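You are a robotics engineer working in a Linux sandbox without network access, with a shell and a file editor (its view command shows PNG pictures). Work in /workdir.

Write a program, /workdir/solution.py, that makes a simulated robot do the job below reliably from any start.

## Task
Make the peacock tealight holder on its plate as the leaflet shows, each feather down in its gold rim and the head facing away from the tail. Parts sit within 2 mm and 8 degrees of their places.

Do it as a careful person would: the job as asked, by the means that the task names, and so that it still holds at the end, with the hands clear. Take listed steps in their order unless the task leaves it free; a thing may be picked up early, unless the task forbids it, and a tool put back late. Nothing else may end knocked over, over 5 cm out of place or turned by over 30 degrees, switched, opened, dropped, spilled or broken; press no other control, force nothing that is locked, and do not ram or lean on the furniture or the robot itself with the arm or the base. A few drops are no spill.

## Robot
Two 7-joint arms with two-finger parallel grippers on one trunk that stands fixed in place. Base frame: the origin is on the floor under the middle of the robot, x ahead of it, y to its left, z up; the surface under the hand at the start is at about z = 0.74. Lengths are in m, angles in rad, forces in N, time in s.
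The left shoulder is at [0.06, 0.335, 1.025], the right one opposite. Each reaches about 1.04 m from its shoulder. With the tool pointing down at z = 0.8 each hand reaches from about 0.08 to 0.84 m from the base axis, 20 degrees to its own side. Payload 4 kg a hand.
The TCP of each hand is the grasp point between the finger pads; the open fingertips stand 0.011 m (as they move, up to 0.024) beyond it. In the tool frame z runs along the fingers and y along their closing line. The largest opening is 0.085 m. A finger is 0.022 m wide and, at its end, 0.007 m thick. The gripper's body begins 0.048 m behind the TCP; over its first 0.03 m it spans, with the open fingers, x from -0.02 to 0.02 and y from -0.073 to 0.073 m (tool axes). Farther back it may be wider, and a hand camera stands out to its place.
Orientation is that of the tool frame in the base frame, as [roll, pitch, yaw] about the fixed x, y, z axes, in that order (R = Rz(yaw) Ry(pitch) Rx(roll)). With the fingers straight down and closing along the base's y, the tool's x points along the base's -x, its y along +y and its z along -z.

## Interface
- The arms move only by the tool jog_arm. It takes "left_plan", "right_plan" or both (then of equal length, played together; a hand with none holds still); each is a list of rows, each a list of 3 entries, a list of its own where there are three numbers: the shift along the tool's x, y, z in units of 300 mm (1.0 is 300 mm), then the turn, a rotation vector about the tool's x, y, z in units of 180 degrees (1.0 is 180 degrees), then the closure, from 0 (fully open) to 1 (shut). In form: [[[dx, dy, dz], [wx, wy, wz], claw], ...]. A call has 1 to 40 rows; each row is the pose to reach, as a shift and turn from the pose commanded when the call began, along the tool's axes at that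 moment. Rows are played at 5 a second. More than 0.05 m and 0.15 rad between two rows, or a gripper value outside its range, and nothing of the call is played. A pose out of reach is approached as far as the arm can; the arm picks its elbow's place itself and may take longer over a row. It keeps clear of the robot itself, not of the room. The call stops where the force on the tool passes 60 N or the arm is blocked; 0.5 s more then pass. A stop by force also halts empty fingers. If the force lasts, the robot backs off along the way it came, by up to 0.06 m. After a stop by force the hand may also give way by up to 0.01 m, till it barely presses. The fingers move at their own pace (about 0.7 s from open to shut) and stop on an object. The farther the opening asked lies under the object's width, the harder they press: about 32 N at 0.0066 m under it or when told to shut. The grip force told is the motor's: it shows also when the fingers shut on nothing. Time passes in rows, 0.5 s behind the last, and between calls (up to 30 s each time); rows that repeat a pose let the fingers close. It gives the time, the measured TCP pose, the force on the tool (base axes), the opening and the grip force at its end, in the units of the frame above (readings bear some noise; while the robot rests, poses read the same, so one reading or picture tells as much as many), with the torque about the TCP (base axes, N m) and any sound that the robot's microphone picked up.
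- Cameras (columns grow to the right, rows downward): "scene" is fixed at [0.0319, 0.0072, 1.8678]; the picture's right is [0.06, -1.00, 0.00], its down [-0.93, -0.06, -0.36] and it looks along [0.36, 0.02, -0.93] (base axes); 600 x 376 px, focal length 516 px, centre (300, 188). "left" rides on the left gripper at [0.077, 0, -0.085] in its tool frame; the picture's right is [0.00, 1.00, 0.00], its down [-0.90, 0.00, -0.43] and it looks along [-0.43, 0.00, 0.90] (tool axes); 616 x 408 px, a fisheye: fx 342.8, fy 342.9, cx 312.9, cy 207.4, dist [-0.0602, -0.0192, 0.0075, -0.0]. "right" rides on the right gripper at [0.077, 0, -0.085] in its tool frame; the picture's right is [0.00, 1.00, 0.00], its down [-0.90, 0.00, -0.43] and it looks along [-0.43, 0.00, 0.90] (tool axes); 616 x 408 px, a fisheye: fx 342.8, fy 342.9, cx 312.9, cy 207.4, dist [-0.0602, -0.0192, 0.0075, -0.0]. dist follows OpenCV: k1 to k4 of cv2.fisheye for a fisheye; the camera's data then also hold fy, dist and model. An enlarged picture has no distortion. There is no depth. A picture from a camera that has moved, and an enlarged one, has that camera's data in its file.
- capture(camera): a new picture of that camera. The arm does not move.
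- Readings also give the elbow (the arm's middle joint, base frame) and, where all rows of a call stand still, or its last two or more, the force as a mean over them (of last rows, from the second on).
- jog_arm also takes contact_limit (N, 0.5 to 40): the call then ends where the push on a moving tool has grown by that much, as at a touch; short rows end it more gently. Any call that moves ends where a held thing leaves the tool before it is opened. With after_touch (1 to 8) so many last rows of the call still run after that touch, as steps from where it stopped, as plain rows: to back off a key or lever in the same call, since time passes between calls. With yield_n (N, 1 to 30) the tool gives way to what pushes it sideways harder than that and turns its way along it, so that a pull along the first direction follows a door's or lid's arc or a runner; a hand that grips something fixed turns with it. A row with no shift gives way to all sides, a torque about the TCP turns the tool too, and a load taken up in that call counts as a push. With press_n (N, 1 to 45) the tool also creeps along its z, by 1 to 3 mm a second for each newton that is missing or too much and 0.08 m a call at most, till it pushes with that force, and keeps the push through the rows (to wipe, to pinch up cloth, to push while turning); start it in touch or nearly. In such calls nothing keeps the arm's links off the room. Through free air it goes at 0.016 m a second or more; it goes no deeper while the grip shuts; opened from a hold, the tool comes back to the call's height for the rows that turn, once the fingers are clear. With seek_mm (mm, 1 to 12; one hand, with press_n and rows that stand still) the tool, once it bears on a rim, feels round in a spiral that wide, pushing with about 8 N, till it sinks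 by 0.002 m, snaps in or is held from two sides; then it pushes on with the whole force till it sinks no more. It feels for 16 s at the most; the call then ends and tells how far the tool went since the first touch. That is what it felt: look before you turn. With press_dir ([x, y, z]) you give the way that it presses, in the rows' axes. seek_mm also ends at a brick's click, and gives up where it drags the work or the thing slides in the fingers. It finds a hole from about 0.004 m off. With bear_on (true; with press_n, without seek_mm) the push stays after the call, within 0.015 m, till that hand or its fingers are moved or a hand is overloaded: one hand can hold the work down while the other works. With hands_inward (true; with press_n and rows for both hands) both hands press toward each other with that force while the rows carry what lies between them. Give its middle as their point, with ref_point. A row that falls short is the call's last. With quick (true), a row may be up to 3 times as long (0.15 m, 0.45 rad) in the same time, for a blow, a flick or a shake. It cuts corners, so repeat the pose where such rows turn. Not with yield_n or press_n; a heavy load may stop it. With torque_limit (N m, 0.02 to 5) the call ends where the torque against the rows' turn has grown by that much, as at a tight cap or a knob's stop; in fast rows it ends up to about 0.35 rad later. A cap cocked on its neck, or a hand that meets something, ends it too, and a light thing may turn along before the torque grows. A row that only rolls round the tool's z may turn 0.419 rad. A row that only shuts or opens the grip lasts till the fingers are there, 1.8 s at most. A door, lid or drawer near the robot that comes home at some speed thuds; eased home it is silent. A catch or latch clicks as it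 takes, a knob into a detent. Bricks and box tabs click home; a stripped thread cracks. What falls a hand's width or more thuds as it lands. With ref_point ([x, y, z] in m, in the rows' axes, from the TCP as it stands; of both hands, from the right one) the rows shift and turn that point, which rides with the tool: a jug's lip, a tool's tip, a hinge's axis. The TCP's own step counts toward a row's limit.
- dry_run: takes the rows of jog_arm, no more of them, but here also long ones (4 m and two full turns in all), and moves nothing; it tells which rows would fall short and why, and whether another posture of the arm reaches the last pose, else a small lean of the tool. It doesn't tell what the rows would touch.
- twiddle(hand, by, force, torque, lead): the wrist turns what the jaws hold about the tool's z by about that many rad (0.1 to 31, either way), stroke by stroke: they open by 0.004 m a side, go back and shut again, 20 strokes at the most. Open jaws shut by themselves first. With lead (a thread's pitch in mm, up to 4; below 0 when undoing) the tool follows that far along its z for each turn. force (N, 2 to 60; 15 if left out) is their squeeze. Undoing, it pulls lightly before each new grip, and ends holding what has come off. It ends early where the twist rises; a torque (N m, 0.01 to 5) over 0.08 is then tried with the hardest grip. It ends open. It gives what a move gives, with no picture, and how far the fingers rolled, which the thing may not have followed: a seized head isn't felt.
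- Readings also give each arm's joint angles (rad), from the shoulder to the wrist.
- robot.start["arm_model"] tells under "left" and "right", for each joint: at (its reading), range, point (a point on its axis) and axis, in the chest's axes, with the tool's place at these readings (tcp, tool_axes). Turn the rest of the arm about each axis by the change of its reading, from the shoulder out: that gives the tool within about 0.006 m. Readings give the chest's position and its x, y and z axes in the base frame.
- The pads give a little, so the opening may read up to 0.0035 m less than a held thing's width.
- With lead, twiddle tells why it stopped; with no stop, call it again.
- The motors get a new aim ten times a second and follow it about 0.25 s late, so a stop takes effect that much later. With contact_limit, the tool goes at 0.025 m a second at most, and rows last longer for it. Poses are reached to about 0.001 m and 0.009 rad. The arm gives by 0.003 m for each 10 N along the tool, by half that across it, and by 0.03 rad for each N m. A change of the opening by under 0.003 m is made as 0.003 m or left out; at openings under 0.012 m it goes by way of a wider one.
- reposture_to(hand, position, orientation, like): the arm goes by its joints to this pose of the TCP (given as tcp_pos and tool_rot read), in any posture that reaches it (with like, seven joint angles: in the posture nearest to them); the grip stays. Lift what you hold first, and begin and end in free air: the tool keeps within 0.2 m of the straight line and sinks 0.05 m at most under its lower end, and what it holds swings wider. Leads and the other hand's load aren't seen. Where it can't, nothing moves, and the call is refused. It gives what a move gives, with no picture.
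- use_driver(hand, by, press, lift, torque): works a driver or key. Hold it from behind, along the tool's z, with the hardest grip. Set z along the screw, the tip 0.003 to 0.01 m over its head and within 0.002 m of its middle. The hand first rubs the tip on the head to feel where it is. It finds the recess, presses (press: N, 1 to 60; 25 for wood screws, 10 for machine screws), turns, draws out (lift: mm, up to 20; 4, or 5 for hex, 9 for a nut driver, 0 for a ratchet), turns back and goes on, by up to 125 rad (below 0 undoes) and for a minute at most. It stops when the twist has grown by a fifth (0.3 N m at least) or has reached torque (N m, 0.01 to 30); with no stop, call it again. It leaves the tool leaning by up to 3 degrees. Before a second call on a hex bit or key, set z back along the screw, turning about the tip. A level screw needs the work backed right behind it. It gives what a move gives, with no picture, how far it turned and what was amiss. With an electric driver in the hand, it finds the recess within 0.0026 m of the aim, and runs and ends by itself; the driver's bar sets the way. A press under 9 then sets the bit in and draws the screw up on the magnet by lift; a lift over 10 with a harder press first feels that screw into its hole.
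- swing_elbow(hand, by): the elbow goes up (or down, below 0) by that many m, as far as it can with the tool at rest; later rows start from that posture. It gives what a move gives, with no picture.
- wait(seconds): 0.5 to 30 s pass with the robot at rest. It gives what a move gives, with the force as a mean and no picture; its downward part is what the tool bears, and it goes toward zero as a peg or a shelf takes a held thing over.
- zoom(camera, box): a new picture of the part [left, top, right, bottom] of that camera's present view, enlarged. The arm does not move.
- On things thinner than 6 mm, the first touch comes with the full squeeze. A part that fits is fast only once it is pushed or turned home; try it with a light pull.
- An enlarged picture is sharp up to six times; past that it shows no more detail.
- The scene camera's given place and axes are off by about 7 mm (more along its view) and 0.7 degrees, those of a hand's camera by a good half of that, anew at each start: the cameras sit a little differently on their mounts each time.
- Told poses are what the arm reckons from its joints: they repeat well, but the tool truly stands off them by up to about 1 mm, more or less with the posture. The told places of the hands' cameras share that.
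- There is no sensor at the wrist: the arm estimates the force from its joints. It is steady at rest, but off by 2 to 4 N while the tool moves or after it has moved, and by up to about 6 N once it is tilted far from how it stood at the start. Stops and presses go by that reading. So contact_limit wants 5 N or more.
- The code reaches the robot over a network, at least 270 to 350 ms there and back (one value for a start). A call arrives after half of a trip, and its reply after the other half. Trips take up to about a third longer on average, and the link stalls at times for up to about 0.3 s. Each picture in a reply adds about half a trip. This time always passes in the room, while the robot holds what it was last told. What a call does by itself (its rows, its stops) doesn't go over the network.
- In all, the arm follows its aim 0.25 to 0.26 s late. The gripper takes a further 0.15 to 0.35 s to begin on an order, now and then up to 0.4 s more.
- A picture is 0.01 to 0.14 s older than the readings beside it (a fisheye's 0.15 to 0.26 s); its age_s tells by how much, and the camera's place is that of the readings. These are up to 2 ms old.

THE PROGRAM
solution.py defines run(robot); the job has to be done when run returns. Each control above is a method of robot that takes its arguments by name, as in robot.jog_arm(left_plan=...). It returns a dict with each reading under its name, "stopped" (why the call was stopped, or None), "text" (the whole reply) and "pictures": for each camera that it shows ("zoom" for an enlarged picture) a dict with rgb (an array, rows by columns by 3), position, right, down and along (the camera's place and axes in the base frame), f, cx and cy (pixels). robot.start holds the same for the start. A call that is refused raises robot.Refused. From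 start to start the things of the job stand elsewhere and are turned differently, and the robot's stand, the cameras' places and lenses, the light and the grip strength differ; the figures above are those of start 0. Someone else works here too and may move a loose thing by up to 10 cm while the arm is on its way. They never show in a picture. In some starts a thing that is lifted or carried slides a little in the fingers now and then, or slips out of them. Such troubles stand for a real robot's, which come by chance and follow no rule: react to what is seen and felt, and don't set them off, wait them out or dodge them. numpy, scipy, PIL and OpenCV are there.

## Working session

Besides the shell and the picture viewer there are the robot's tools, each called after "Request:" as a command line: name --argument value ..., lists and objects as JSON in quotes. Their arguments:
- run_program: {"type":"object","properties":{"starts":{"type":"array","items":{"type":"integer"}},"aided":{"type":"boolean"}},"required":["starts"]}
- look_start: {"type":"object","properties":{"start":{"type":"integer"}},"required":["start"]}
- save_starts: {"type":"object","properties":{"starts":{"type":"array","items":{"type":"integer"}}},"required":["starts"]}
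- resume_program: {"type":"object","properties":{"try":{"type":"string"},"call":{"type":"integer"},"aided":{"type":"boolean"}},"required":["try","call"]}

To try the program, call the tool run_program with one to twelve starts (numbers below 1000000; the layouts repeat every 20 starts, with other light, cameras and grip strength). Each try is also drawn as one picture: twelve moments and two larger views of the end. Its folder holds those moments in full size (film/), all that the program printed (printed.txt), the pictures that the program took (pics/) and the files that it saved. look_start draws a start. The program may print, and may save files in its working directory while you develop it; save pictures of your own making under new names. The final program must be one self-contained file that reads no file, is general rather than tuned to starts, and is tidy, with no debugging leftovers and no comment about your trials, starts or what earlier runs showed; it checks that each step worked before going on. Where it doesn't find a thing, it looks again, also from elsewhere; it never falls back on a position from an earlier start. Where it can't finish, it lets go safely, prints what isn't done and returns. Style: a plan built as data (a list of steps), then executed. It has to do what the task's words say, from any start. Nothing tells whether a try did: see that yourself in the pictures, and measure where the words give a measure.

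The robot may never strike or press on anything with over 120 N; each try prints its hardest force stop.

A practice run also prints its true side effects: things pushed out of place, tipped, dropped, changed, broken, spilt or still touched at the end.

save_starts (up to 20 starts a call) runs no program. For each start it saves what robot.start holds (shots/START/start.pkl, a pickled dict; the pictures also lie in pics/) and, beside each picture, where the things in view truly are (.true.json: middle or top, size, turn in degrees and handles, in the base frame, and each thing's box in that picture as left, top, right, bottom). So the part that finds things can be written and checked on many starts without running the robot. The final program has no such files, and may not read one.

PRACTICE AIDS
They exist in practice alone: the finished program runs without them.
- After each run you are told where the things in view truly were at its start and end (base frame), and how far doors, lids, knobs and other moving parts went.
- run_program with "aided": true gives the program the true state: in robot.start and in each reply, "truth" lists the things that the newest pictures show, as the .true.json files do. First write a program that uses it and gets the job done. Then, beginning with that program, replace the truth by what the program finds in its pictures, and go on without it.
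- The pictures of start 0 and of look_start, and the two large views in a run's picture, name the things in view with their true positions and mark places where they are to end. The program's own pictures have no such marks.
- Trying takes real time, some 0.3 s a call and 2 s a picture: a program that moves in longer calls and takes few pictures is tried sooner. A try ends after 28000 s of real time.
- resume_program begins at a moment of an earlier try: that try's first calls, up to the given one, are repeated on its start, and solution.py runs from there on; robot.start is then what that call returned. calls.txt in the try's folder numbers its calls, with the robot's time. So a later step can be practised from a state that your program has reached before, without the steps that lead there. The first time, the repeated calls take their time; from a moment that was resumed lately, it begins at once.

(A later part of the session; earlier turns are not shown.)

```bash
cd /workdir && ls . src dev runs && cat build.sh && cat src/00_top.py src/10_geometry.py src/20_shapes.py
```

```text
.:
build.sh
dev
ov.py
pics
runs
shots
solution.py
src
start0

dev:
ba.py
base0.py
cal.pkl
cal0.pkl
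chk.py
chk2.py
collect.py
fing.py
geo.py
geo2.py
geo3.py
head.pkl
lib.py
mont.py
off.py
parts.pkl
pg.py
pg2.py
pg3.py
stats.py
t1.py
t2.py
t3.py
t4.py
t5.py
t6.py
t7.py
t8.py
t9.py

runs:
002_start1
003_start0
004_start0
005_start0
006_start0
007_start21
007_start36
007_start42
007_start63
008_start0
009_start100
009_start111
009_start116

src:
00_top.py
10_geometry.py
20_shapes.py
30_view.py
35_fit.py
40_arm.py
50_world.py
#!/bin/bash
# build.sh [extra files]: lib.py is the clean program, solution.py the program plus extras
cd /workdir; cat src/*.py > dev/lib.py; cat dev/lib.py "$@" > solution.py
"""Builds the peacock tealight holder with two arms and their hand cameras.

The program surveys the table, calibrates each hand camera on the plate and on its own
fingers, and then works through PLAN. Every part goes through the same loop until a
picture shows it seated: find it, choose a grasp, lift it, measure it in the fingers, and
either put it in its place or lay it down so that the next grasp is a better one.
"""
from dataclasses import dataclass, field
from functools import cached_property
from itertools import product

import cv2
import numpy as np
from scipy.optimize import least_squares
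from scipy.spatial import ConvexHull
from scipy.spatial.transform import Rotation

MM = 0.001
DEG = np.pi / 180
UP = np.array([0.0, 0.0, 1.0])


class Trouble(Exception):
    """An attempt did not work out; the step looks again and tries anew."""


# ---------------------------------------------------------------- rigid motions

def pose(rotation=None, position=(0, 0, 0)):
    T = np.eye(4)
    if rotation is not None:
        T[:3, :3] = rotation
    T[:3, 3] = position
    return T


def shift(x=0.0, y=0.0, z=0.0):
    return pose(None, (x, y, z))


def spin(vector):
    return cv2.Rodrigues(np.asarray(vector, float))[0]


def turn(axis, angle):
    return pose(spin(np.eye(3)["xyz".index(axis)] * angle))


def inv(T):
    return pose(T[:3, :3].T, -T[:3, :3].T @ T[:3, 3])


def moved(T, points):
    return np.asarray(points) @ T[:3, :3].T + T[:3, 3]


def twist(six):
    """The motion given by a shift and a rotation vector."""
    return pose(spin(six[3:]), six[:3])


def untwist(T):
    return np.r_[T[:3, 3], Rotation.from_matrix(T[:3, :3]).as_rotvec()]


def unit(v):
    return v / (np.linalg.norm(v, axis=-1, keepdims=True) + 1e-12)


def span(v):
    return float(np.linalg.norm(v))


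def angle_between(a, b):
    return float(np.arctan2(span(np.cross(a, b)), np.dot(a, b)))


def rotation_onto(a, b):
    """The smallest rotation that takes direction a to direction b."""
    return spin(unit(np.cross(a, b)) * angle_between(a, b))


def heading(v):
    return float(np.arctan2(v[1], v[0]))


def raised(T, height):
    return shift(z=height) @ T


def tool_down(position, camera_side):
    """A tool pointing straight down, its camera toward the heading camera_side."""
    return pose(None, position) @ turn("z", camera_side) @ turn("x", np.pi)


def circle(radius, z=0.0, x=0.0, n=40):
    a = np.arange(n) * 2 * np.pi / n
    return np.c_[x + radius * np.cos(a), radius * np.sin(a), np.full(n, z)]


def lattice(xs, ys, zs):
    return np.array(list(product(xs, ys, zs)), float)


# ---------------------------------------------------------------- shapes

class Solid:
    """A union of convex pieces, seen by its silhouette."""

    def __init__(self, *pieces):
        self.pieces = pieces
        self.points = np.vstack(pieces)

    def outline(self, view, T):
        """Points of the silhouette with a tangent and an outward direction, in the solid's frame."""
        cover = view.cover([moved(T, piece) for piece in self.pieces])
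        found = []
        for piece in self.pieces:
            corners = piece[cv2.convexHull(view.project(moved(T, piece)).astype(np.float32), returnPoints=False)[:, 0]]
            sides = np.roll(corners, -1, 0) - corners
            ends = np.cumsum(np.linalg.norm(sides, axis=1))
            stops = np.arange(0.4 * MM, ends[-1], 0.8 * MM)
            side = np.searchsorted(ends, stops)
            points = corners[side] + sides[side] - unit(sides[side]) * (ends[side] - stops)[:, None]
            found.append(np.stack([points, unit(sides[side]), points - piece.mean(0)]))
        points, tangents, outward = np.concatenate(found, 1)
        pixels, normals = view.across(T, points, tangents, outward)
        free = ~sample(cover, pixels + 2.0 * normals)
        return points[free], tangents[free], outward[free]


class Edges:
    """Sharp edges; with walls, only those whose wall faces away from the camera are used."""

    def __init__(self, points, tangents, outward, walls):
        self.points, self.tangents, self.outward, self.walls = points, tangents, outward, walls

    def outline(self, view, T):
        away = ((self.points - moved(inv(T), view.eye)) * self.outward).sum(1) > 2 * MM
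        used = away | (not self.walls)
        return self.points[used], self.tangents[used], self.outward[used]


def teardrop(radius, tip_radius, length, z, n=32):
    return np.vstack([circle(radius, z, 0, n), circle(tip_radius, z, length, n)])


def feather_shape(radius, length):
    """Origin under the gem, x toward the tip, z through the gem."""
    layers = ((0.8, 0.0), (0.0, 0.8), (0.0, 10.0), (0.8, 10.8))
    return Solid(np.vstack([teardrop(radius - cut, 2.5 - cut, length, z) for cut, z in layers]) * MM)


def bangle_shape():
    section = ((29.6, 0), (31.0, 3), (31.0, 7), (29.6, 10), (27.6, 10), (26.7, 8.5), (26.7, 1.5), (27.6, 0))
    cuts = np.stack([circle(r, z, n=36) for r, z in section], 1) * MM
    return Solid(*[np.vstack([cuts[i - 1], cuts[i]]) for i in range(len(cuts))])


def cylinder(radius, height, n=48):
    return np.vstack([circle(radius, 0, n=n), circle(radius, height, n=n)]) * MM


def head_shape():
    """The blue body; origin under the tenon, x toward the beak."""
    sections = ((0.0, 12.6, 9.0, 0), (0.7, 23.8, 11.0, 1), (-0.1, 32.3, 9.3, -11), (-3.1, 44.5, 6.2, -8),
                (-4.1, 55.3, 5.7, 7), (-1.1, 64.4, 5.7, 40), (5.1, 67.4, 4.7, 84), (8.9, 65.3, 3.7, 128))
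    cuts = [moved(shift(x, 0, z) @ turn("y", lean * DEG), circle(r, n=20)) * MM for x, z, r, lean in sections]
    return Solid(*[np.vstack(pair) for pair in zip(cuts, cuts[1:])])


def annulus(outer, inner, z):
    outward = circle(1.0, n=120)
    return Edges(np.vstack([outward * radius + UP * z for radius in (outer, inner)]) * MM,
                 np.cross(UP, np.vstack([outward, outward])), np.vstack([outward, -outward]), walls=False)


@dataclass(frozen=True)
class Hold:
    """A way to pinch a part: the closing line, the width across it, and the line along which the pads bear."""
    axis: np.ndarray
    width: float
    line: np.ndarray
    cost: float = 0.0


def hold(angle, width, x, low, high, cost=0.0):
    """A hold from the side, the closing line turned by angle from the part's y."""
    heights = np.arange(low, high + 0.1)
    return Hold(turn("z", angle * DEG)[:3, 1], width * MM, np.c_[x + 0 * heights, 0 * heights, heights] * MM, cost)


@dataclass(frozen=True, eq=False)
class Kind:
    """One sort of part."""
    name: str
    form: str               # "feather", "round" or "head"
    colour: str
    shape: Solid            # what a camera sees in that colour
    body: np.ndarray        # points whose hull is the whole part
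    holds: tuple = ()
    detail: tuple = None    # edges and their colour, where these show better than the silhouette

    @cached_property
    def middle(self):
        return (self.body.min(0) + self.body.max(0)) / 2

    @cached_property
    def radius(self):
        return float(np.linalg.norm(self.body - self.middle, axis=1).max())

    @property
    def outline(self):
        return self.detail or (self.shape, self.colour)


def feather(name, colour, radius, length):
    shape = feather_shape(radius, length)
    holds = [hold(angle, 2 * radius, 0, 1, 10, abs(angle) / 15) for angle in (0, -10, 10, -19, 19)]
    holds.append(hold(90, radius + length + 2.5, (length + 2.5 - radius) / 2, 1, 10, 5.0))
    for way in (np.array([-0.45, side * 0.89, 0]) for side in (1, -1)):
        holds.append(Hold(UP, 10.8 * MM, (way * np.arange(-radius, radius)[:, None] + UP * 5.4) * MM, 2.0))
    return Kind(name, "feather", colour, shape, shape.points, tuple(holds))


def round_part(name, colour, shape, radius, height, margin, detail=None):
    holds = tuple(hold(angle, 2 * radius, 0, margin, height - margin) for angle in range(0, 180, 15))
    return Kind(name, "round", colour, shape, cylinder(radius, height), holds, detail)


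GREEN = feather("small green feather", "green", 8.0, 12.9)
TEAL = feather("large teal feather", "teal", 12.0, 20.9)
BLUE = feather("large blue feather", "blue", 12.0, 20.9)
PURPLE_BANGLE = round_part("purple bangle", "purple", bangle_shape(), 31, 10, 1)
GOLD_BANGLE = round_part("gold bangle", "gold", bangle_shape(), 31, 10, 1)
CUP = round_part("candle cup", "gold", Solid(cylinder(22.3, 21)), 22.4, 21, 1, (annulus(22.3, 20.4, 21), "shine"))
TEALIGHT = round_part("tealight", "white", Solid(circle(18.8, 15.6, n=48) * MM), 19, 16, 1)
TENON = lattice((-6.5, 6.5), (-4.5, 4.5), (0, 12.6)) * MM
CREST = np.array([(-6, 0, 79), (0.6, 0, 81), (7, 0, 79), (16.5, 0, 62)]) * MM
HEAD = Kind("peacock head", "head", "blue", head_shape(), np.vstack([head_shape().points, TENON, CREST]),
            tuple(hold(angle, 22, 0.6, 19, 29, abs(angle) / 45) for angle in range(-75, 91, 15)))
STAND = Kind("wooden stand", "round", "wood", None, cylinder(15, 12))
PARTS = (GREEN, TEAL, BLUE, PURPLE_BANGLE, GOLD_BANGLE, CUP, TEALIGHT, HEAD)

# The plate's frame: origin on its top under the post's axis, x toward the tail.
PLATE_THICKNESS, MAT_THICKNESS = 12 * MM, 11 * MM
RIM_TOP, POST_TOP, SOCKET_TOP = 3 * MM, 30 * MM, 11.1 * MM
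INNER_RIMS = [turn("z", a * DEG) @ shift(66 * MM) @ turn("z", np.pi) for a in (-75, -37.5, 0, 37.5, 75)]
OUTER_RIMS = [turn("z", a * DEG) @ shift(104 * MM) @ turn("z", np.pi) for a in range(-90, 91, 30)]
RIMS = [(T, 9.5 * MM, 12.9 * MM) for T in INNER_RIMS] + [(T, 13.5 * MM, 20.9 * MM) for T in OUTER_RIMS]
RIM_WALL = 1.45 * MM
SOCKET = shift(-61.8 * MM) @ turn("z", np.pi)
SOCKET_HOLE, SOCKET_WALL = np.array([7.5, 5.5]) * MM, 3.7 * MM


def plate_outline():
    arc = np.linspace(-98, 98, 40) * DEG
    return np.vstack([125 * np.c_[np.cos(arc), np.sin(arc), 0 * arc], circle(20, 0, -70)]) * MM


def plate_fittings():
    """The gold rims, the post and the socket as convex bodies."""
    rims = [moved(T, np.vstack([teardrop(r + RIM_WALL, 4 * MM + RIM_WALL, length, z) for z in (0, RIM_TOP)]))
            for T, r, length in RIMS]
    x, y = SOCKET_HOLE + SOCKET_WALL
    return rims + [cylinder(26, 30), moved(SOCKET, lattice((-x, x), (-y, y), (0, SOCKET_TOP)))]


def plate_edges():
    """The top edges of the gold rims, the post and the socket."""
    points, outward = [], []
    for T, radius, length in RIMS:
        taper = np.arcsin((radius - 4 * MM) / length)
        normals = circle(1.0, n=int(radius / MM * 3))
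        tip = (normals[:, :1] > np.sin(taper))
        wall = np.where(tip, normals * 4 * MM + (length, 0, 0), normals * radius)
        for side, share in product((1, -1), np.linspace(0.1, 0.9, int(length / MM / 2.2))):
            normal = np.array([np.sin(taper), side * np.cos(taper), 0])
            normals = np.vstack([normals, normal])
            wall = np.vstack([wall, normal * (radius + (4 * MM - radius) * share) + (length * share, 0, 0)])
        points += [moved(T, wall + normals * out + UP * RIM_TOP) for out in (0, RIM_WALL)]
        outward += [sign * normals @ T[:3, :3].T for sign in (-1, 1)]
    points.append(circle(25 * MM, POST_TOP, n=72))
    outward.append(circle(1.0, n=72))
    for (wall, sign), axis, side in product(((0, -1), (SOCKET_WALL, 1)), (0, 1), (1, -1)):
        along = np.eye(3)[1 - axis] * (SOCKET_HOLE[1 - axis] + wall) * np.linspace(-0.8, 0.8, 8)[:, None]
        normal = np.eye(3)[axis] * side
        points.append(moved(SOCKET, along + normal * (SOCKET_HOLE[axis] + wall) + UP * SOCKET_TOP))
        outward.append(np.tile(sign * SOCKET[:3, :3] @ normal, (8, 1)))
    outward = np.vstack(outward)
    return Edges(np.vstack(points), np.cross(UP, outward), outward, walls=True)


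PLATE_OUTLINE, PLATE_FITTINGS, PLATE_EDGES = plate_outline(), plate_fittings(), plate_edges()

# The gripper, in the tool frame.
FULL_OPENING, PAD_HALF_WIDTH, PAD_THICKNESS = 0.0853, 11 * MM, 7.5 * MM


def fingertip(opening):
    """How far the fingertips stand beyond the TCP; they swing on links as they close."""
    link, spread = 0.05715, 0.037
    return 0.0107 + np.sqrt(link ** 2 - (spread - (FULL_OPENING - opening) / 2) ** 2) - np.sqrt(link ** 2 - spread ** 2)


def gripper_bodies(opening):
    """Convex bodies that cover the fingers, their links and the palm."""
    tip, bodies = fingertip(opening), [lattice((-0.022, 0.022), (-0.05, 0.05), (-0.046, -0.085))]
    pad = ((11, 0, 0), (11, 7.5, 0), (8, 14, 11), (8, 16, 38), (11, 0, 38))
    link = ((12, -2, 36), (15, 33, 38), (15, 35, 55), (20, -12, 50))
    for side in (1, -1):
        pad_points, link_points = (np.array([(s * x * MM, side * (opening / 2 + y * MM), tip - back * MM)
                                             for x, y, back in corners for s in (1, -1)]) for corners in (pad, link))
        root = lattice((-0.02, 0.02), (side * 0.005, side * 0.073), (-0.08,))
        bodies += [pad_points, np.vstack([link_points, root])]
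    return bodies


def pad_edges(opening):
    """The inner edges and the ends of the pads that the hand camera sees against the room."""
    tip, x = fingertip(opening), PAD_HALF_WIDTH
    share = np.linspace(0, 1, 16)[:, None]
    lines = []
    for side in (1, -1):
        y = side * (opening / 2 - 0.2 * MM)
        lines += [((-x, y, tip - 5 * MM), (-x, y, tip - 30 * MM), (0, -side, 0)),
                  ((-7 * MM, y, tip), (7 * MM, y, tip), (0, 0, 1)),
                  ((x - 1.2 * MM, y + side * 1.5 * MM, tip - 0.6 * MM), (x - 1.2 * MM, y + side * 5.5 * MM, tip - 0.6 * MM), (0, 0, 1))]
    a, b, out = (np.array(column, float)[:, None] for column in zip(*lines))
    return Edges(*[v.reshape(-1, 3) for v in (a + (b - a) * share, unit(b - a) + 0 * share, out + 0 * share)], walls=False)


def finger_points(width, gap):
    """Points on the fingers' ends, from where they stand gap off a part to where they have closed on it."""
    tip, points = fingertip(width), []
    for back, half, thickness in ((0, 9, 7.5), (2.5, 11, 7.5), (7, 11, 8), (11, 10, 14), (18, 11, 14), (26, 11, 15)):
        xs = np.linspace(-half, half, 6 if back < 1 else 2) * MM
        ys = width / 2 + np.linspace(0.7 * MM, gap + thickness * MM, 4)
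        points.append(lattice(xs, np.r_[ys, -ys], (tip - back * MM,)))
    return np.vstack(points)


def hand_points(opening):
    """Points on the rest of the gripper, the camera and the wrist, with a margin."""
    tip, links = fingertip(opening), opening / 2 + np.array([0, 12, 24, 34]) * MM
    points = [lattice((-0.015, 0, 0.015), np.r_[links, -links], (tip - 0.038, tip - 0.052)),
              lattice((-0.02, 0, 0.02), np.linspace(-0.07, 0.07, 11), (-0.062, -0.078)),
              lattice((-0.02, 0, 0.02), np.linspace(-0.036, 0.036, 7), (-0.046,)),
              lattice(np.linspace(0.05, 0.098, 5), (-0.022, -0.007, 0.007, 0.022), (-0.074, -0.09, -0.11)),
              lattice((0.06, 0.085), (-0.045, -0.015, 0.015, 0.045), (-0.15, -0.19))]
    rings = ((0.04, 0.075), (0.04, 0.11), (0.05, 0.14), (0.05, 0.18), (0.05, 0.22), (0.055, 0.26), (0.065, 0.31), (0.065, 0.35))
    return np.vstack(points + [circle(radius, -back, n=20) for radius, back in rings])
```

```bash
cd /workdir && cat src/30_view.py src/35_fit.py
```

```text
# ---------------------------------------------------------------- pictures

CAMERA = pose(spin([0, -25.48 * DEG, 0]) @ spin([0, 0, np.pi / 2]), (0.0768, 0.0, -0.0845))
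WIDE_BOX = (70, 0, 556, 370)

# Per colour: the middle and half-width of its hue in degrees, and the chroma at which it begins.
HUES = {"green": (150, 38, 0.30), "teal": (212, 23, 0.38), "blue": (258, 22, 0.32), "purple": (306, 25, 0.32),
        "red": (3, 28, 0.22), "gold": (91, 21, 0.34), "wood": (58, 20, 0.13)}


def ramp(value, middle, width):
    return np.clip((value - middle) / width + 0.5, 0, 1)


def sample(mask, pixels):
    """The mask at these pixels; outside the picture its nearest border counts."""
    at = np.clip(np.round(pixels).astype(int), 0, np.array(mask.shape[::-1]) - 1)
    return mask[at[..., 1], at[..., 0]]


def disc(radius):
    size = 2 * max(int(round(radius)), 1) + 1
    return cv2.getStructuringElement(cv2.MORPH_ELLIPSE, (size, size))


@dataclass
class Lens:
    """What calibration finds for one hand camera: its mount's error and its colour of the felt."""
    mount: np.ndarray = field(default_factory=lambda: np.eye(4))
    grey: np.ndarray = field(default_factory=lambda: np.array([155.0, 145.0, 121.0]))


class Image:
    """A white-balanced picture with maps, from 0 to 1, of how much each pixel is of a colour."""

    def __init__(self, rgb, cell):
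        self.rgb, self.cell = rgb.astype(np.float32), cell
        self.maps = {}

    @cached_property
    def tone(self):
        r, g, b = cv2.split(np.log(cv2.GaussianBlur(self.rgb, (0, 0), 0.8) + 12))
        u, v = (r - g) / 2 ** 0.5, (r + g - 2 * b) / 6 ** 0.5
        return np.degrees(np.arctan2(v, u)), np.hypot(u, v), (r + g + b) / 3 - np.log(140)

    def map(self, colour):
        if colour not in self.maps:
            self.maps[colour] = self.compute(colour).astype(np.float32)
        return self.maps[colour]

    def compute(self, colour):
        hue, chroma, light = self.tone
        if colour == "shine":
            return cv2.GaussianBlur(self.rgb[..., 1] - 0.5 * self.rgb[..., 2], (0, 0), 0.6) / 60
        if colour == "dark":
            return np.clip(-np.log(cv2.GaussianBlur(self.rgb.max(2), (0, 0), 0.8) / 128 + 0.2), -0.1, 0.7) / 0.6
        if colour == "felt":
            return ramp(-chroma, -0.13, 0.1) * ramp(light, -0.85, 0.2)
        if colour == "paper":
            return ramp(-chroma, -0.14, 0.12) * ramp(light, 0.0, 0.3)
        if colour == "white":
            scale = self.cell / (8 * MM)
            small = cv2.resize(np.clip(light * 80 + 160, 0, 255).astype(np.uint8), None, fx=scale, fy=scale,
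                               interpolation=cv2.INTER_AREA)
            around = cv2.resize(cv2.medianBlur(small, 13).astype(np.float32), light.shape[::-1]) / 80 - 2
            return ramp(light - around, 0.25, 0.25) * ramp(-chroma, -0.22, 0.1) * ramp(light, -0.05, 0.2)
        middle, half, start = HUES[colour]
        off = np.abs((hue - middle + 180) % 360 - 180)
        likeness = ramp(chroma, start, 0.6 * start) * ramp(-off, -half, 8)
        if colour == "gold":
            r, g, b = cv2.split(self.rgb)
            return np.maximum(likeness, ramp(g, 180, 20) * ramp(g - b, 10, 12) * ramp(g - 0.75 * r - 0.25 * b, 0, 8))
        return likeness

    def blobs(self, colour, allowed):
        """The outer contours of the patches of a colour, with small gaps closed."""
        mask = ((self.map(colour) > 0.5) & allowed).astype(np.uint8)
        mask = cv2.morphologyEx(mask, cv2.MORPH_CLOSE, disc(1.5 * MM / self.cell))
        if self.cell < 0.8 * MM:
            mask = cv2.morphologyEx(mask, cv2.MORPH_OPEN, disc(0.9 * MM / self.cell))
        contours = cv2.findContours(mask, cv2.RETR_EXTERNAL, cv2.CHAIN_APPROX_NONE)[0]
        return [c[:, 0] for c in contours if cv2.contourArea(cv2.convexHull(c)) * self.cell ** 2 > 60 * MM ** 2]


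class View(Image):
    """An enlarged (pinhole) picture of a hand camera, with the place it was taken from."""

    def __init__(self, picture, lens, opening, distance):
        self.raw, self.lens, self.opening = picture["rgb"], lens, opening
        super().__init__(self.raw * (128 / lens.grey), distance / picture["f"])
        self.f = picture["f"]
        self.centre = np.array([picture["cx"], picture["cy"]]) - 0.5
        axes = np.array([picture["right"], picture["down"], picture["along"]]).T
        self.told = pose(Rotation.from_matrix(axes).as_matrix(), picture["position"])
        self.tool = self.told @ inv(CAMERA)

    @property
    def camera(self):
        return self.told @ self.lens.mount

    @property
    def eye(self):
        return self.camera[:3, 3]

    def project(self, points):
        q = moved(inv(self.camera), points)
        return q[..., :2] / np.maximum(q[..., 2:], 0.01) * self.f + self.centre

    def rays(self, pixels):
        flat = (np.asarray(pixels, float) - self.centre) / self.f
        return np.concatenate([flat, np.ones_like(flat[..., :1])], -1) @ self.camera[:3, :3].T

    def on_level(self, pixels, z):
        """Where the rays through these pixels meet the level z."""
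        rays = self.rays(pixels)
        return self.eye + rays * (z - self.eye[2]) / np.minimum(rays[..., 2:], -1e-3)

    def contains(self, pixels, border=2):
        size = np.array(self.raw.shape[1::-1])
        return ((pixels >= border) & (pixels <= size - 1 - border)).all(-1)

    def across(self, T, points, tangents, outward):
        """The pixels of edge points and the edges' outward normals in the picture."""
        pixels = self.project(moved(T, points))
        along = unit(self.project(moved(T, points + 1e-4 * tangents)) - pixels)
        normals = along[:, ::-1] * (1, -1)
        out = self.project(moved(T, points + 1e-4 * unit(outward))) - pixels
        return pixels, normals * np.sign((normals * out).sum(1))[:, None]

    def cover(self, bodies, margin=0):
        """The mask of the pixels that convex bodies cover, grown by a margin in pixels."""
        mask = np.zeros(self.raw.shape[:2], np.uint8)
        for body in bodies:
            hull = cv2.convexHull(np.clip(self.project(body), -3e4, 3e4).astype(np.float32))
            cv2.fillConvexPoly(mask, np.round(hull * 16).astype(np.int32), 1, shift=4)
        return (cv2.dilate(mask, disc(margin)) if margin else mask) > 0

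    def gripper(self):
        """The mask of the hand's own fingers."""
        return self.cover([moved(self.tool, body) for body in gripper_bodies(self.opening)], self.f / 70)


class Overhead(Image):
    """Views laid flat on one level and seen from above; each spot comes from the nearest camera."""

    def __init__(self, views, blind, low, high, level, cell):
        self.low, self.level = np.array(low, float), level
        x, y = np.meshgrid(*(np.arange(a, b, cell) for a, b in zip(low, high)))
        self.points = np.dstack([x, y, np.full_like(x, level)])
        nearest = np.full(x.shape, np.inf)
        rgb = np.full(self.points.shape, 128, np.float32)
        for view in views:
            pixels = view.project(self.points).astype(np.float32)
            distance = np.linalg.norm(self.points - view.eye, axis=2)
            better = view.contains(pixels) & ~sample(blind(view), pixels) & (distance < nearest)
            smooth = cv2.GaussianBlur(view.raw * (128 / view.lens.grey).astype(np.float32), (0, 0), 0.4 * max(cell / view.cell, 0.5))
            rgb[better] = cv2.remap(smooth, pixels, None, cv2.INTER_LINEAR)[better]
            nearest[better] = distance[better]
        self.seen = np.isfinite(nearest)
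        super().__init__(rgb, cell)

    def place(self, pixels):
        pixels = np.asarray(pixels, float)
        return np.concatenate([pixels * self.cell + self.low, np.full_like(pixels[..., :1], self.level)], -1)


# ---------------------------------------------------------------- fitting shapes to pictures

FREE = (0.05, 0.05, 0.05, 1.0, 1.0, 1.0)


@dataclass
class Fit:
    pose: np.ndarray
    support: float = 0.0        # the share of the expected outline that was found
    count: int = 0
    information: np.ndarray = None


def find_edges(view, colour, pixels, normals, reach, exact):
    """How far along each normal, in pixels, the colour ends, and how sharply.

    With exact, the edge is then set on the steepest change of the picture itself.
    """
    step = 0.75
    width = int(np.clip(reach / 3, 2, 1.4 * MM / view.cell + 2) / step)
    count = int(reach / step) + width + 4
    offsets = np.arange(-count, count + 1) * step
    lines = (pixels[:, None] + normals[:, None] * offsets[:, None]).astype(np.float32)

    def profile(layer):
        return cv2.remap(layer, lines, None, cv2.INTER_LINEAR, borderMode=cv2.BORDER_REPLICATE)

    def peak(values, width):
        sums = np.cumsum(values, 1)
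        drop = (2 * sums[:, width:-width] - sums[:, :-2 * width] - sums[:, 2 * width:]) / width
        at = offsets[width:-width] + step / 2
        best = (drop * np.exp(-0.6 * (at / reach) ** 2) * (np.abs(at) <= reach))[:, 1:-1].argmax(1) + 1
        before, top, after = (drop[np.arange(len(drop)), best + k] for k in (-1, 0, 1))
        return at[best] + step * np.clip((before - after) / np.minimum(2 * (before - 2 * top + after), -1e-6), -1, 1), top

    found, sharpness = peak(profile(view.map(colour)), width)
    if exact:
        rgb = profile(view.rgb)
        inside, outside = (rgb[:, np.abs(offsets - side * 2.5) < 1.6].mean(1) for side in (-1, 1))
        found = peak((rgb * unit(inside - outside)[:, None]).sum(2), 2)[0]
    return found, sharpness


def settle(points, normals, levels, T, start, give, slack):
    """Moves T so that its points come onto their planes (normal . x = level); outliers are ignored."""
    stiffness = np.diag(1 / np.square(give))
    for _ in range(5):
        gaps = (moved(T, points) * normals).sum(1) - levels
        local = normals @ T[:3, :3]
        jacobian = np.c_[local, np.cross(points, local)]
        weights = 1 / (1 + (gaps / slack) ** 2) ** 1.5 / (2 * slack) ** 2
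        information = (jacobian.T * weights) @ jacobian
        pull = (jacobian.T * weights) @ gaps + stiffness @ untwist(inv(start) @ T)
        T = T @ twist(-np.linalg.solve(information + stiffness, pull))
    return T, (moved(T, points) * normals).sum(1) - levels, information


def align(model, colour, views, start, reach, give=FREE, blind=None, exact=True):
    """Fits a model's outline to the edges in the views, searching within reach of the pose start.

    give is how far the pose may stray along and about its own axes; blind(view) masks what is hidden.
    """
    T, finest = start, max(0.4 * MM, 2 * max(view.cell for view in views))
    masks = [blind(view) if blind else None for view in views]
    reaches = [reach] + list(np.geomspace(reach, finest, max(int(np.log(reach / finest) / 0.45), 0) + 2)) + [finest]
    for stage, reach in enumerate(reaches):
        points, normals, levels, expected = [], [], [], 0
        for view, mask in zip(views, masks):
            outline = model.outline(view, T)
            pixels, across = view.across(T, *outline)
            shown = view.contains(pixels, 5) & (True if mask is None else ~sample(mask, pixels))
            if not shown.any():
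                continue
            pixels, across = pixels[shown], across[shown]
            offsets, sharpness = find_edges(view, colour, pixels, across, reach / view.cell,
                                            exact and stage >= len(reaches) - 2)
            edge, clear = pixels + across * offsets[:, None], sharpness > 0.12
            planes = unit(np.cross(view.rays(edge), view.rays(edge + across[:, ::-1] * (1, -1))))[clear]
            points.append(outline[0][shown][clear])
            normals.append(planes)
            levels.append(planes @ view.eye)
            expected += len(pixels)
        if sum(map(len, points)) < 15:
            return Fit(start)
        T, gaps, information = settle(np.vstack(points), np.vstack(normals), np.concatenate(levels),
                                      T, start, give, 0.4 * reach)
    count = int((np.abs(gaps) < 0.75 * finest).sum())
    return Fit(T, count / expected, count, information)


def orientations(form):
    """Rotations spread over all that look different for this form of part."""
    count = 600 if form == "round" else 200
    z = 1 - 2 * np.arange(count) / count
    around = np.arange(count) * 2.39996
    ups = np.c_[np.sqrt(1 - z ** 2) * np.cos(around), np.sqrt(1 - z ** 2) * np.sin(around), z]
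    tilts = [rotation_onto(UP, up) for up in ups if form == "head" or up[2] > -0.05]
    yaws = [0.0] if form == "round" else np.arange(0, 360, 15) * DEG
    return np.array([tilt @ spin(UP * yaw) for tilt in tilts for yaw in yaws], np.float32)


ORIENTATIONS = {form: orientations(form) for form in ("feather", "round", "head")}


def poses_within(kind, views, contours):
    """The poses, best first, in which the part fills the hulls of its patches in two or more views."""
    normals, levels = [], []
    directions = circle(1.0, n=28)[:, :2]
    for view, contour in zip(views, contours):
        edge = directions * ((contour @ directions.T).max(0)[:, None] + 0.5)
        planes = unit(np.cross(view.rays(edge), view.rays(edge + directions[:, ::-1] * (1, -1))))
        planes *= np.sign(((view.rays(edge + directions) - view.rays(edge)) * planes).sum(1))[:, None]
        normals.append(planes)
        levels.append(planes @ view.eye)
    normals, levels = np.vstack(normals), np.concatenate(levels)
    points, rotations = kind.shape.points, ORIENTATIONS[kind.form]
    corners = points[ConvexHull(points, qhull_options="QJ").vertices].astype(np.float32)
    turned = normals.astype(np.float32) @ rotations
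    room = levels - np.concatenate([(chunk @ corners.T).max(2) for chunk in np.array_split(turned, 24)])
    places = room @ np.linalg.pinv(normals).T
    misfit = np.abs(room - places @ normals.T).mean(1)
    results = []
    for _ in range(6):
        best = misfit.argmin()
        T = pose(Rotation.from_matrix(rotations[best]).as_matrix(), places[best])
        for slack in (3, 2, 1.5, 1, 1, 0.7):
            touching = corners[(normals @ T[:3, :3] @ corners.T).argmax(1)].astype(float)
            T, gaps, _ = settle(touching, normals, levels, T, T, (0.02, 0.02, 0.02, 0.2, 0.2, 0.2), slack * MM)
        results.append((float(np.minimum(np.abs(gaps), 3 * MM).mean()), T))
        misfit[(rotations * rotations[best]).sum((1, 2)) > 1 + 2 * np.cos(35 * DEG)] = np.inf
    return sorted(results, key=lambda result: result[0])


def calibrate(lens, plate_views, finger_view, plate):
    """Finds the camera's mount from views of the plate and of the fingers; returns the plate's pose and the misfit."""
    jitter = np.diag(np.square([0.3 * MM] * 3 + [0.001] * 3))

    def sighting(view, fit):
        covariance = np.linalg.inv(6 * fit.information + np.eye(6)) + jitter
        return inv(view.camera) @ fit.pose, np.linalg.cholesky(np.linalg.inv(covariance)).T

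    for reach in (8 * MM, 2 * MM):
        fits = [align(PLATE_EDGES, "shine", [view], plate, reach, blind=View.gripper, exact=False) for view in plate_views]
        pads = align(pad_edges(finger_view.opening), "dark", [finger_view], finger_view.tool, reach / 2, give=[0.01] * 6)
        if min(fit.support for fit in fits) < 0.5 or pads.support < 0.6:
            raise Trouble("the plate or the fingers were not seen clearly")
        plates = [(view.told, *sighting(view, fit)) for view, fit in zip(plate_views, fits)]
        fingers, weight = sighting(finger_view, pads)

        def unpack(x):
            return twist(x[:6]), plate @ shift(*x[6:9]) @ turn("z", x[9])

        def residuals(x):
            mount, place = unpack(x)
            return np.concatenate([w @ untwist(inv(place) @ told @ mount @ seen) for told, seen, w in plates]
                                  + [weight @ untwist(CAMERA @ mount @ fingers), x[:6] / 0.008])

        solution = least_squares(residuals, np.zeros(10), x_scale=1e-3)
        lens.mount, plate = unpack(solution.x)
    return plate, float(np.abs(solution.fun).max())
```

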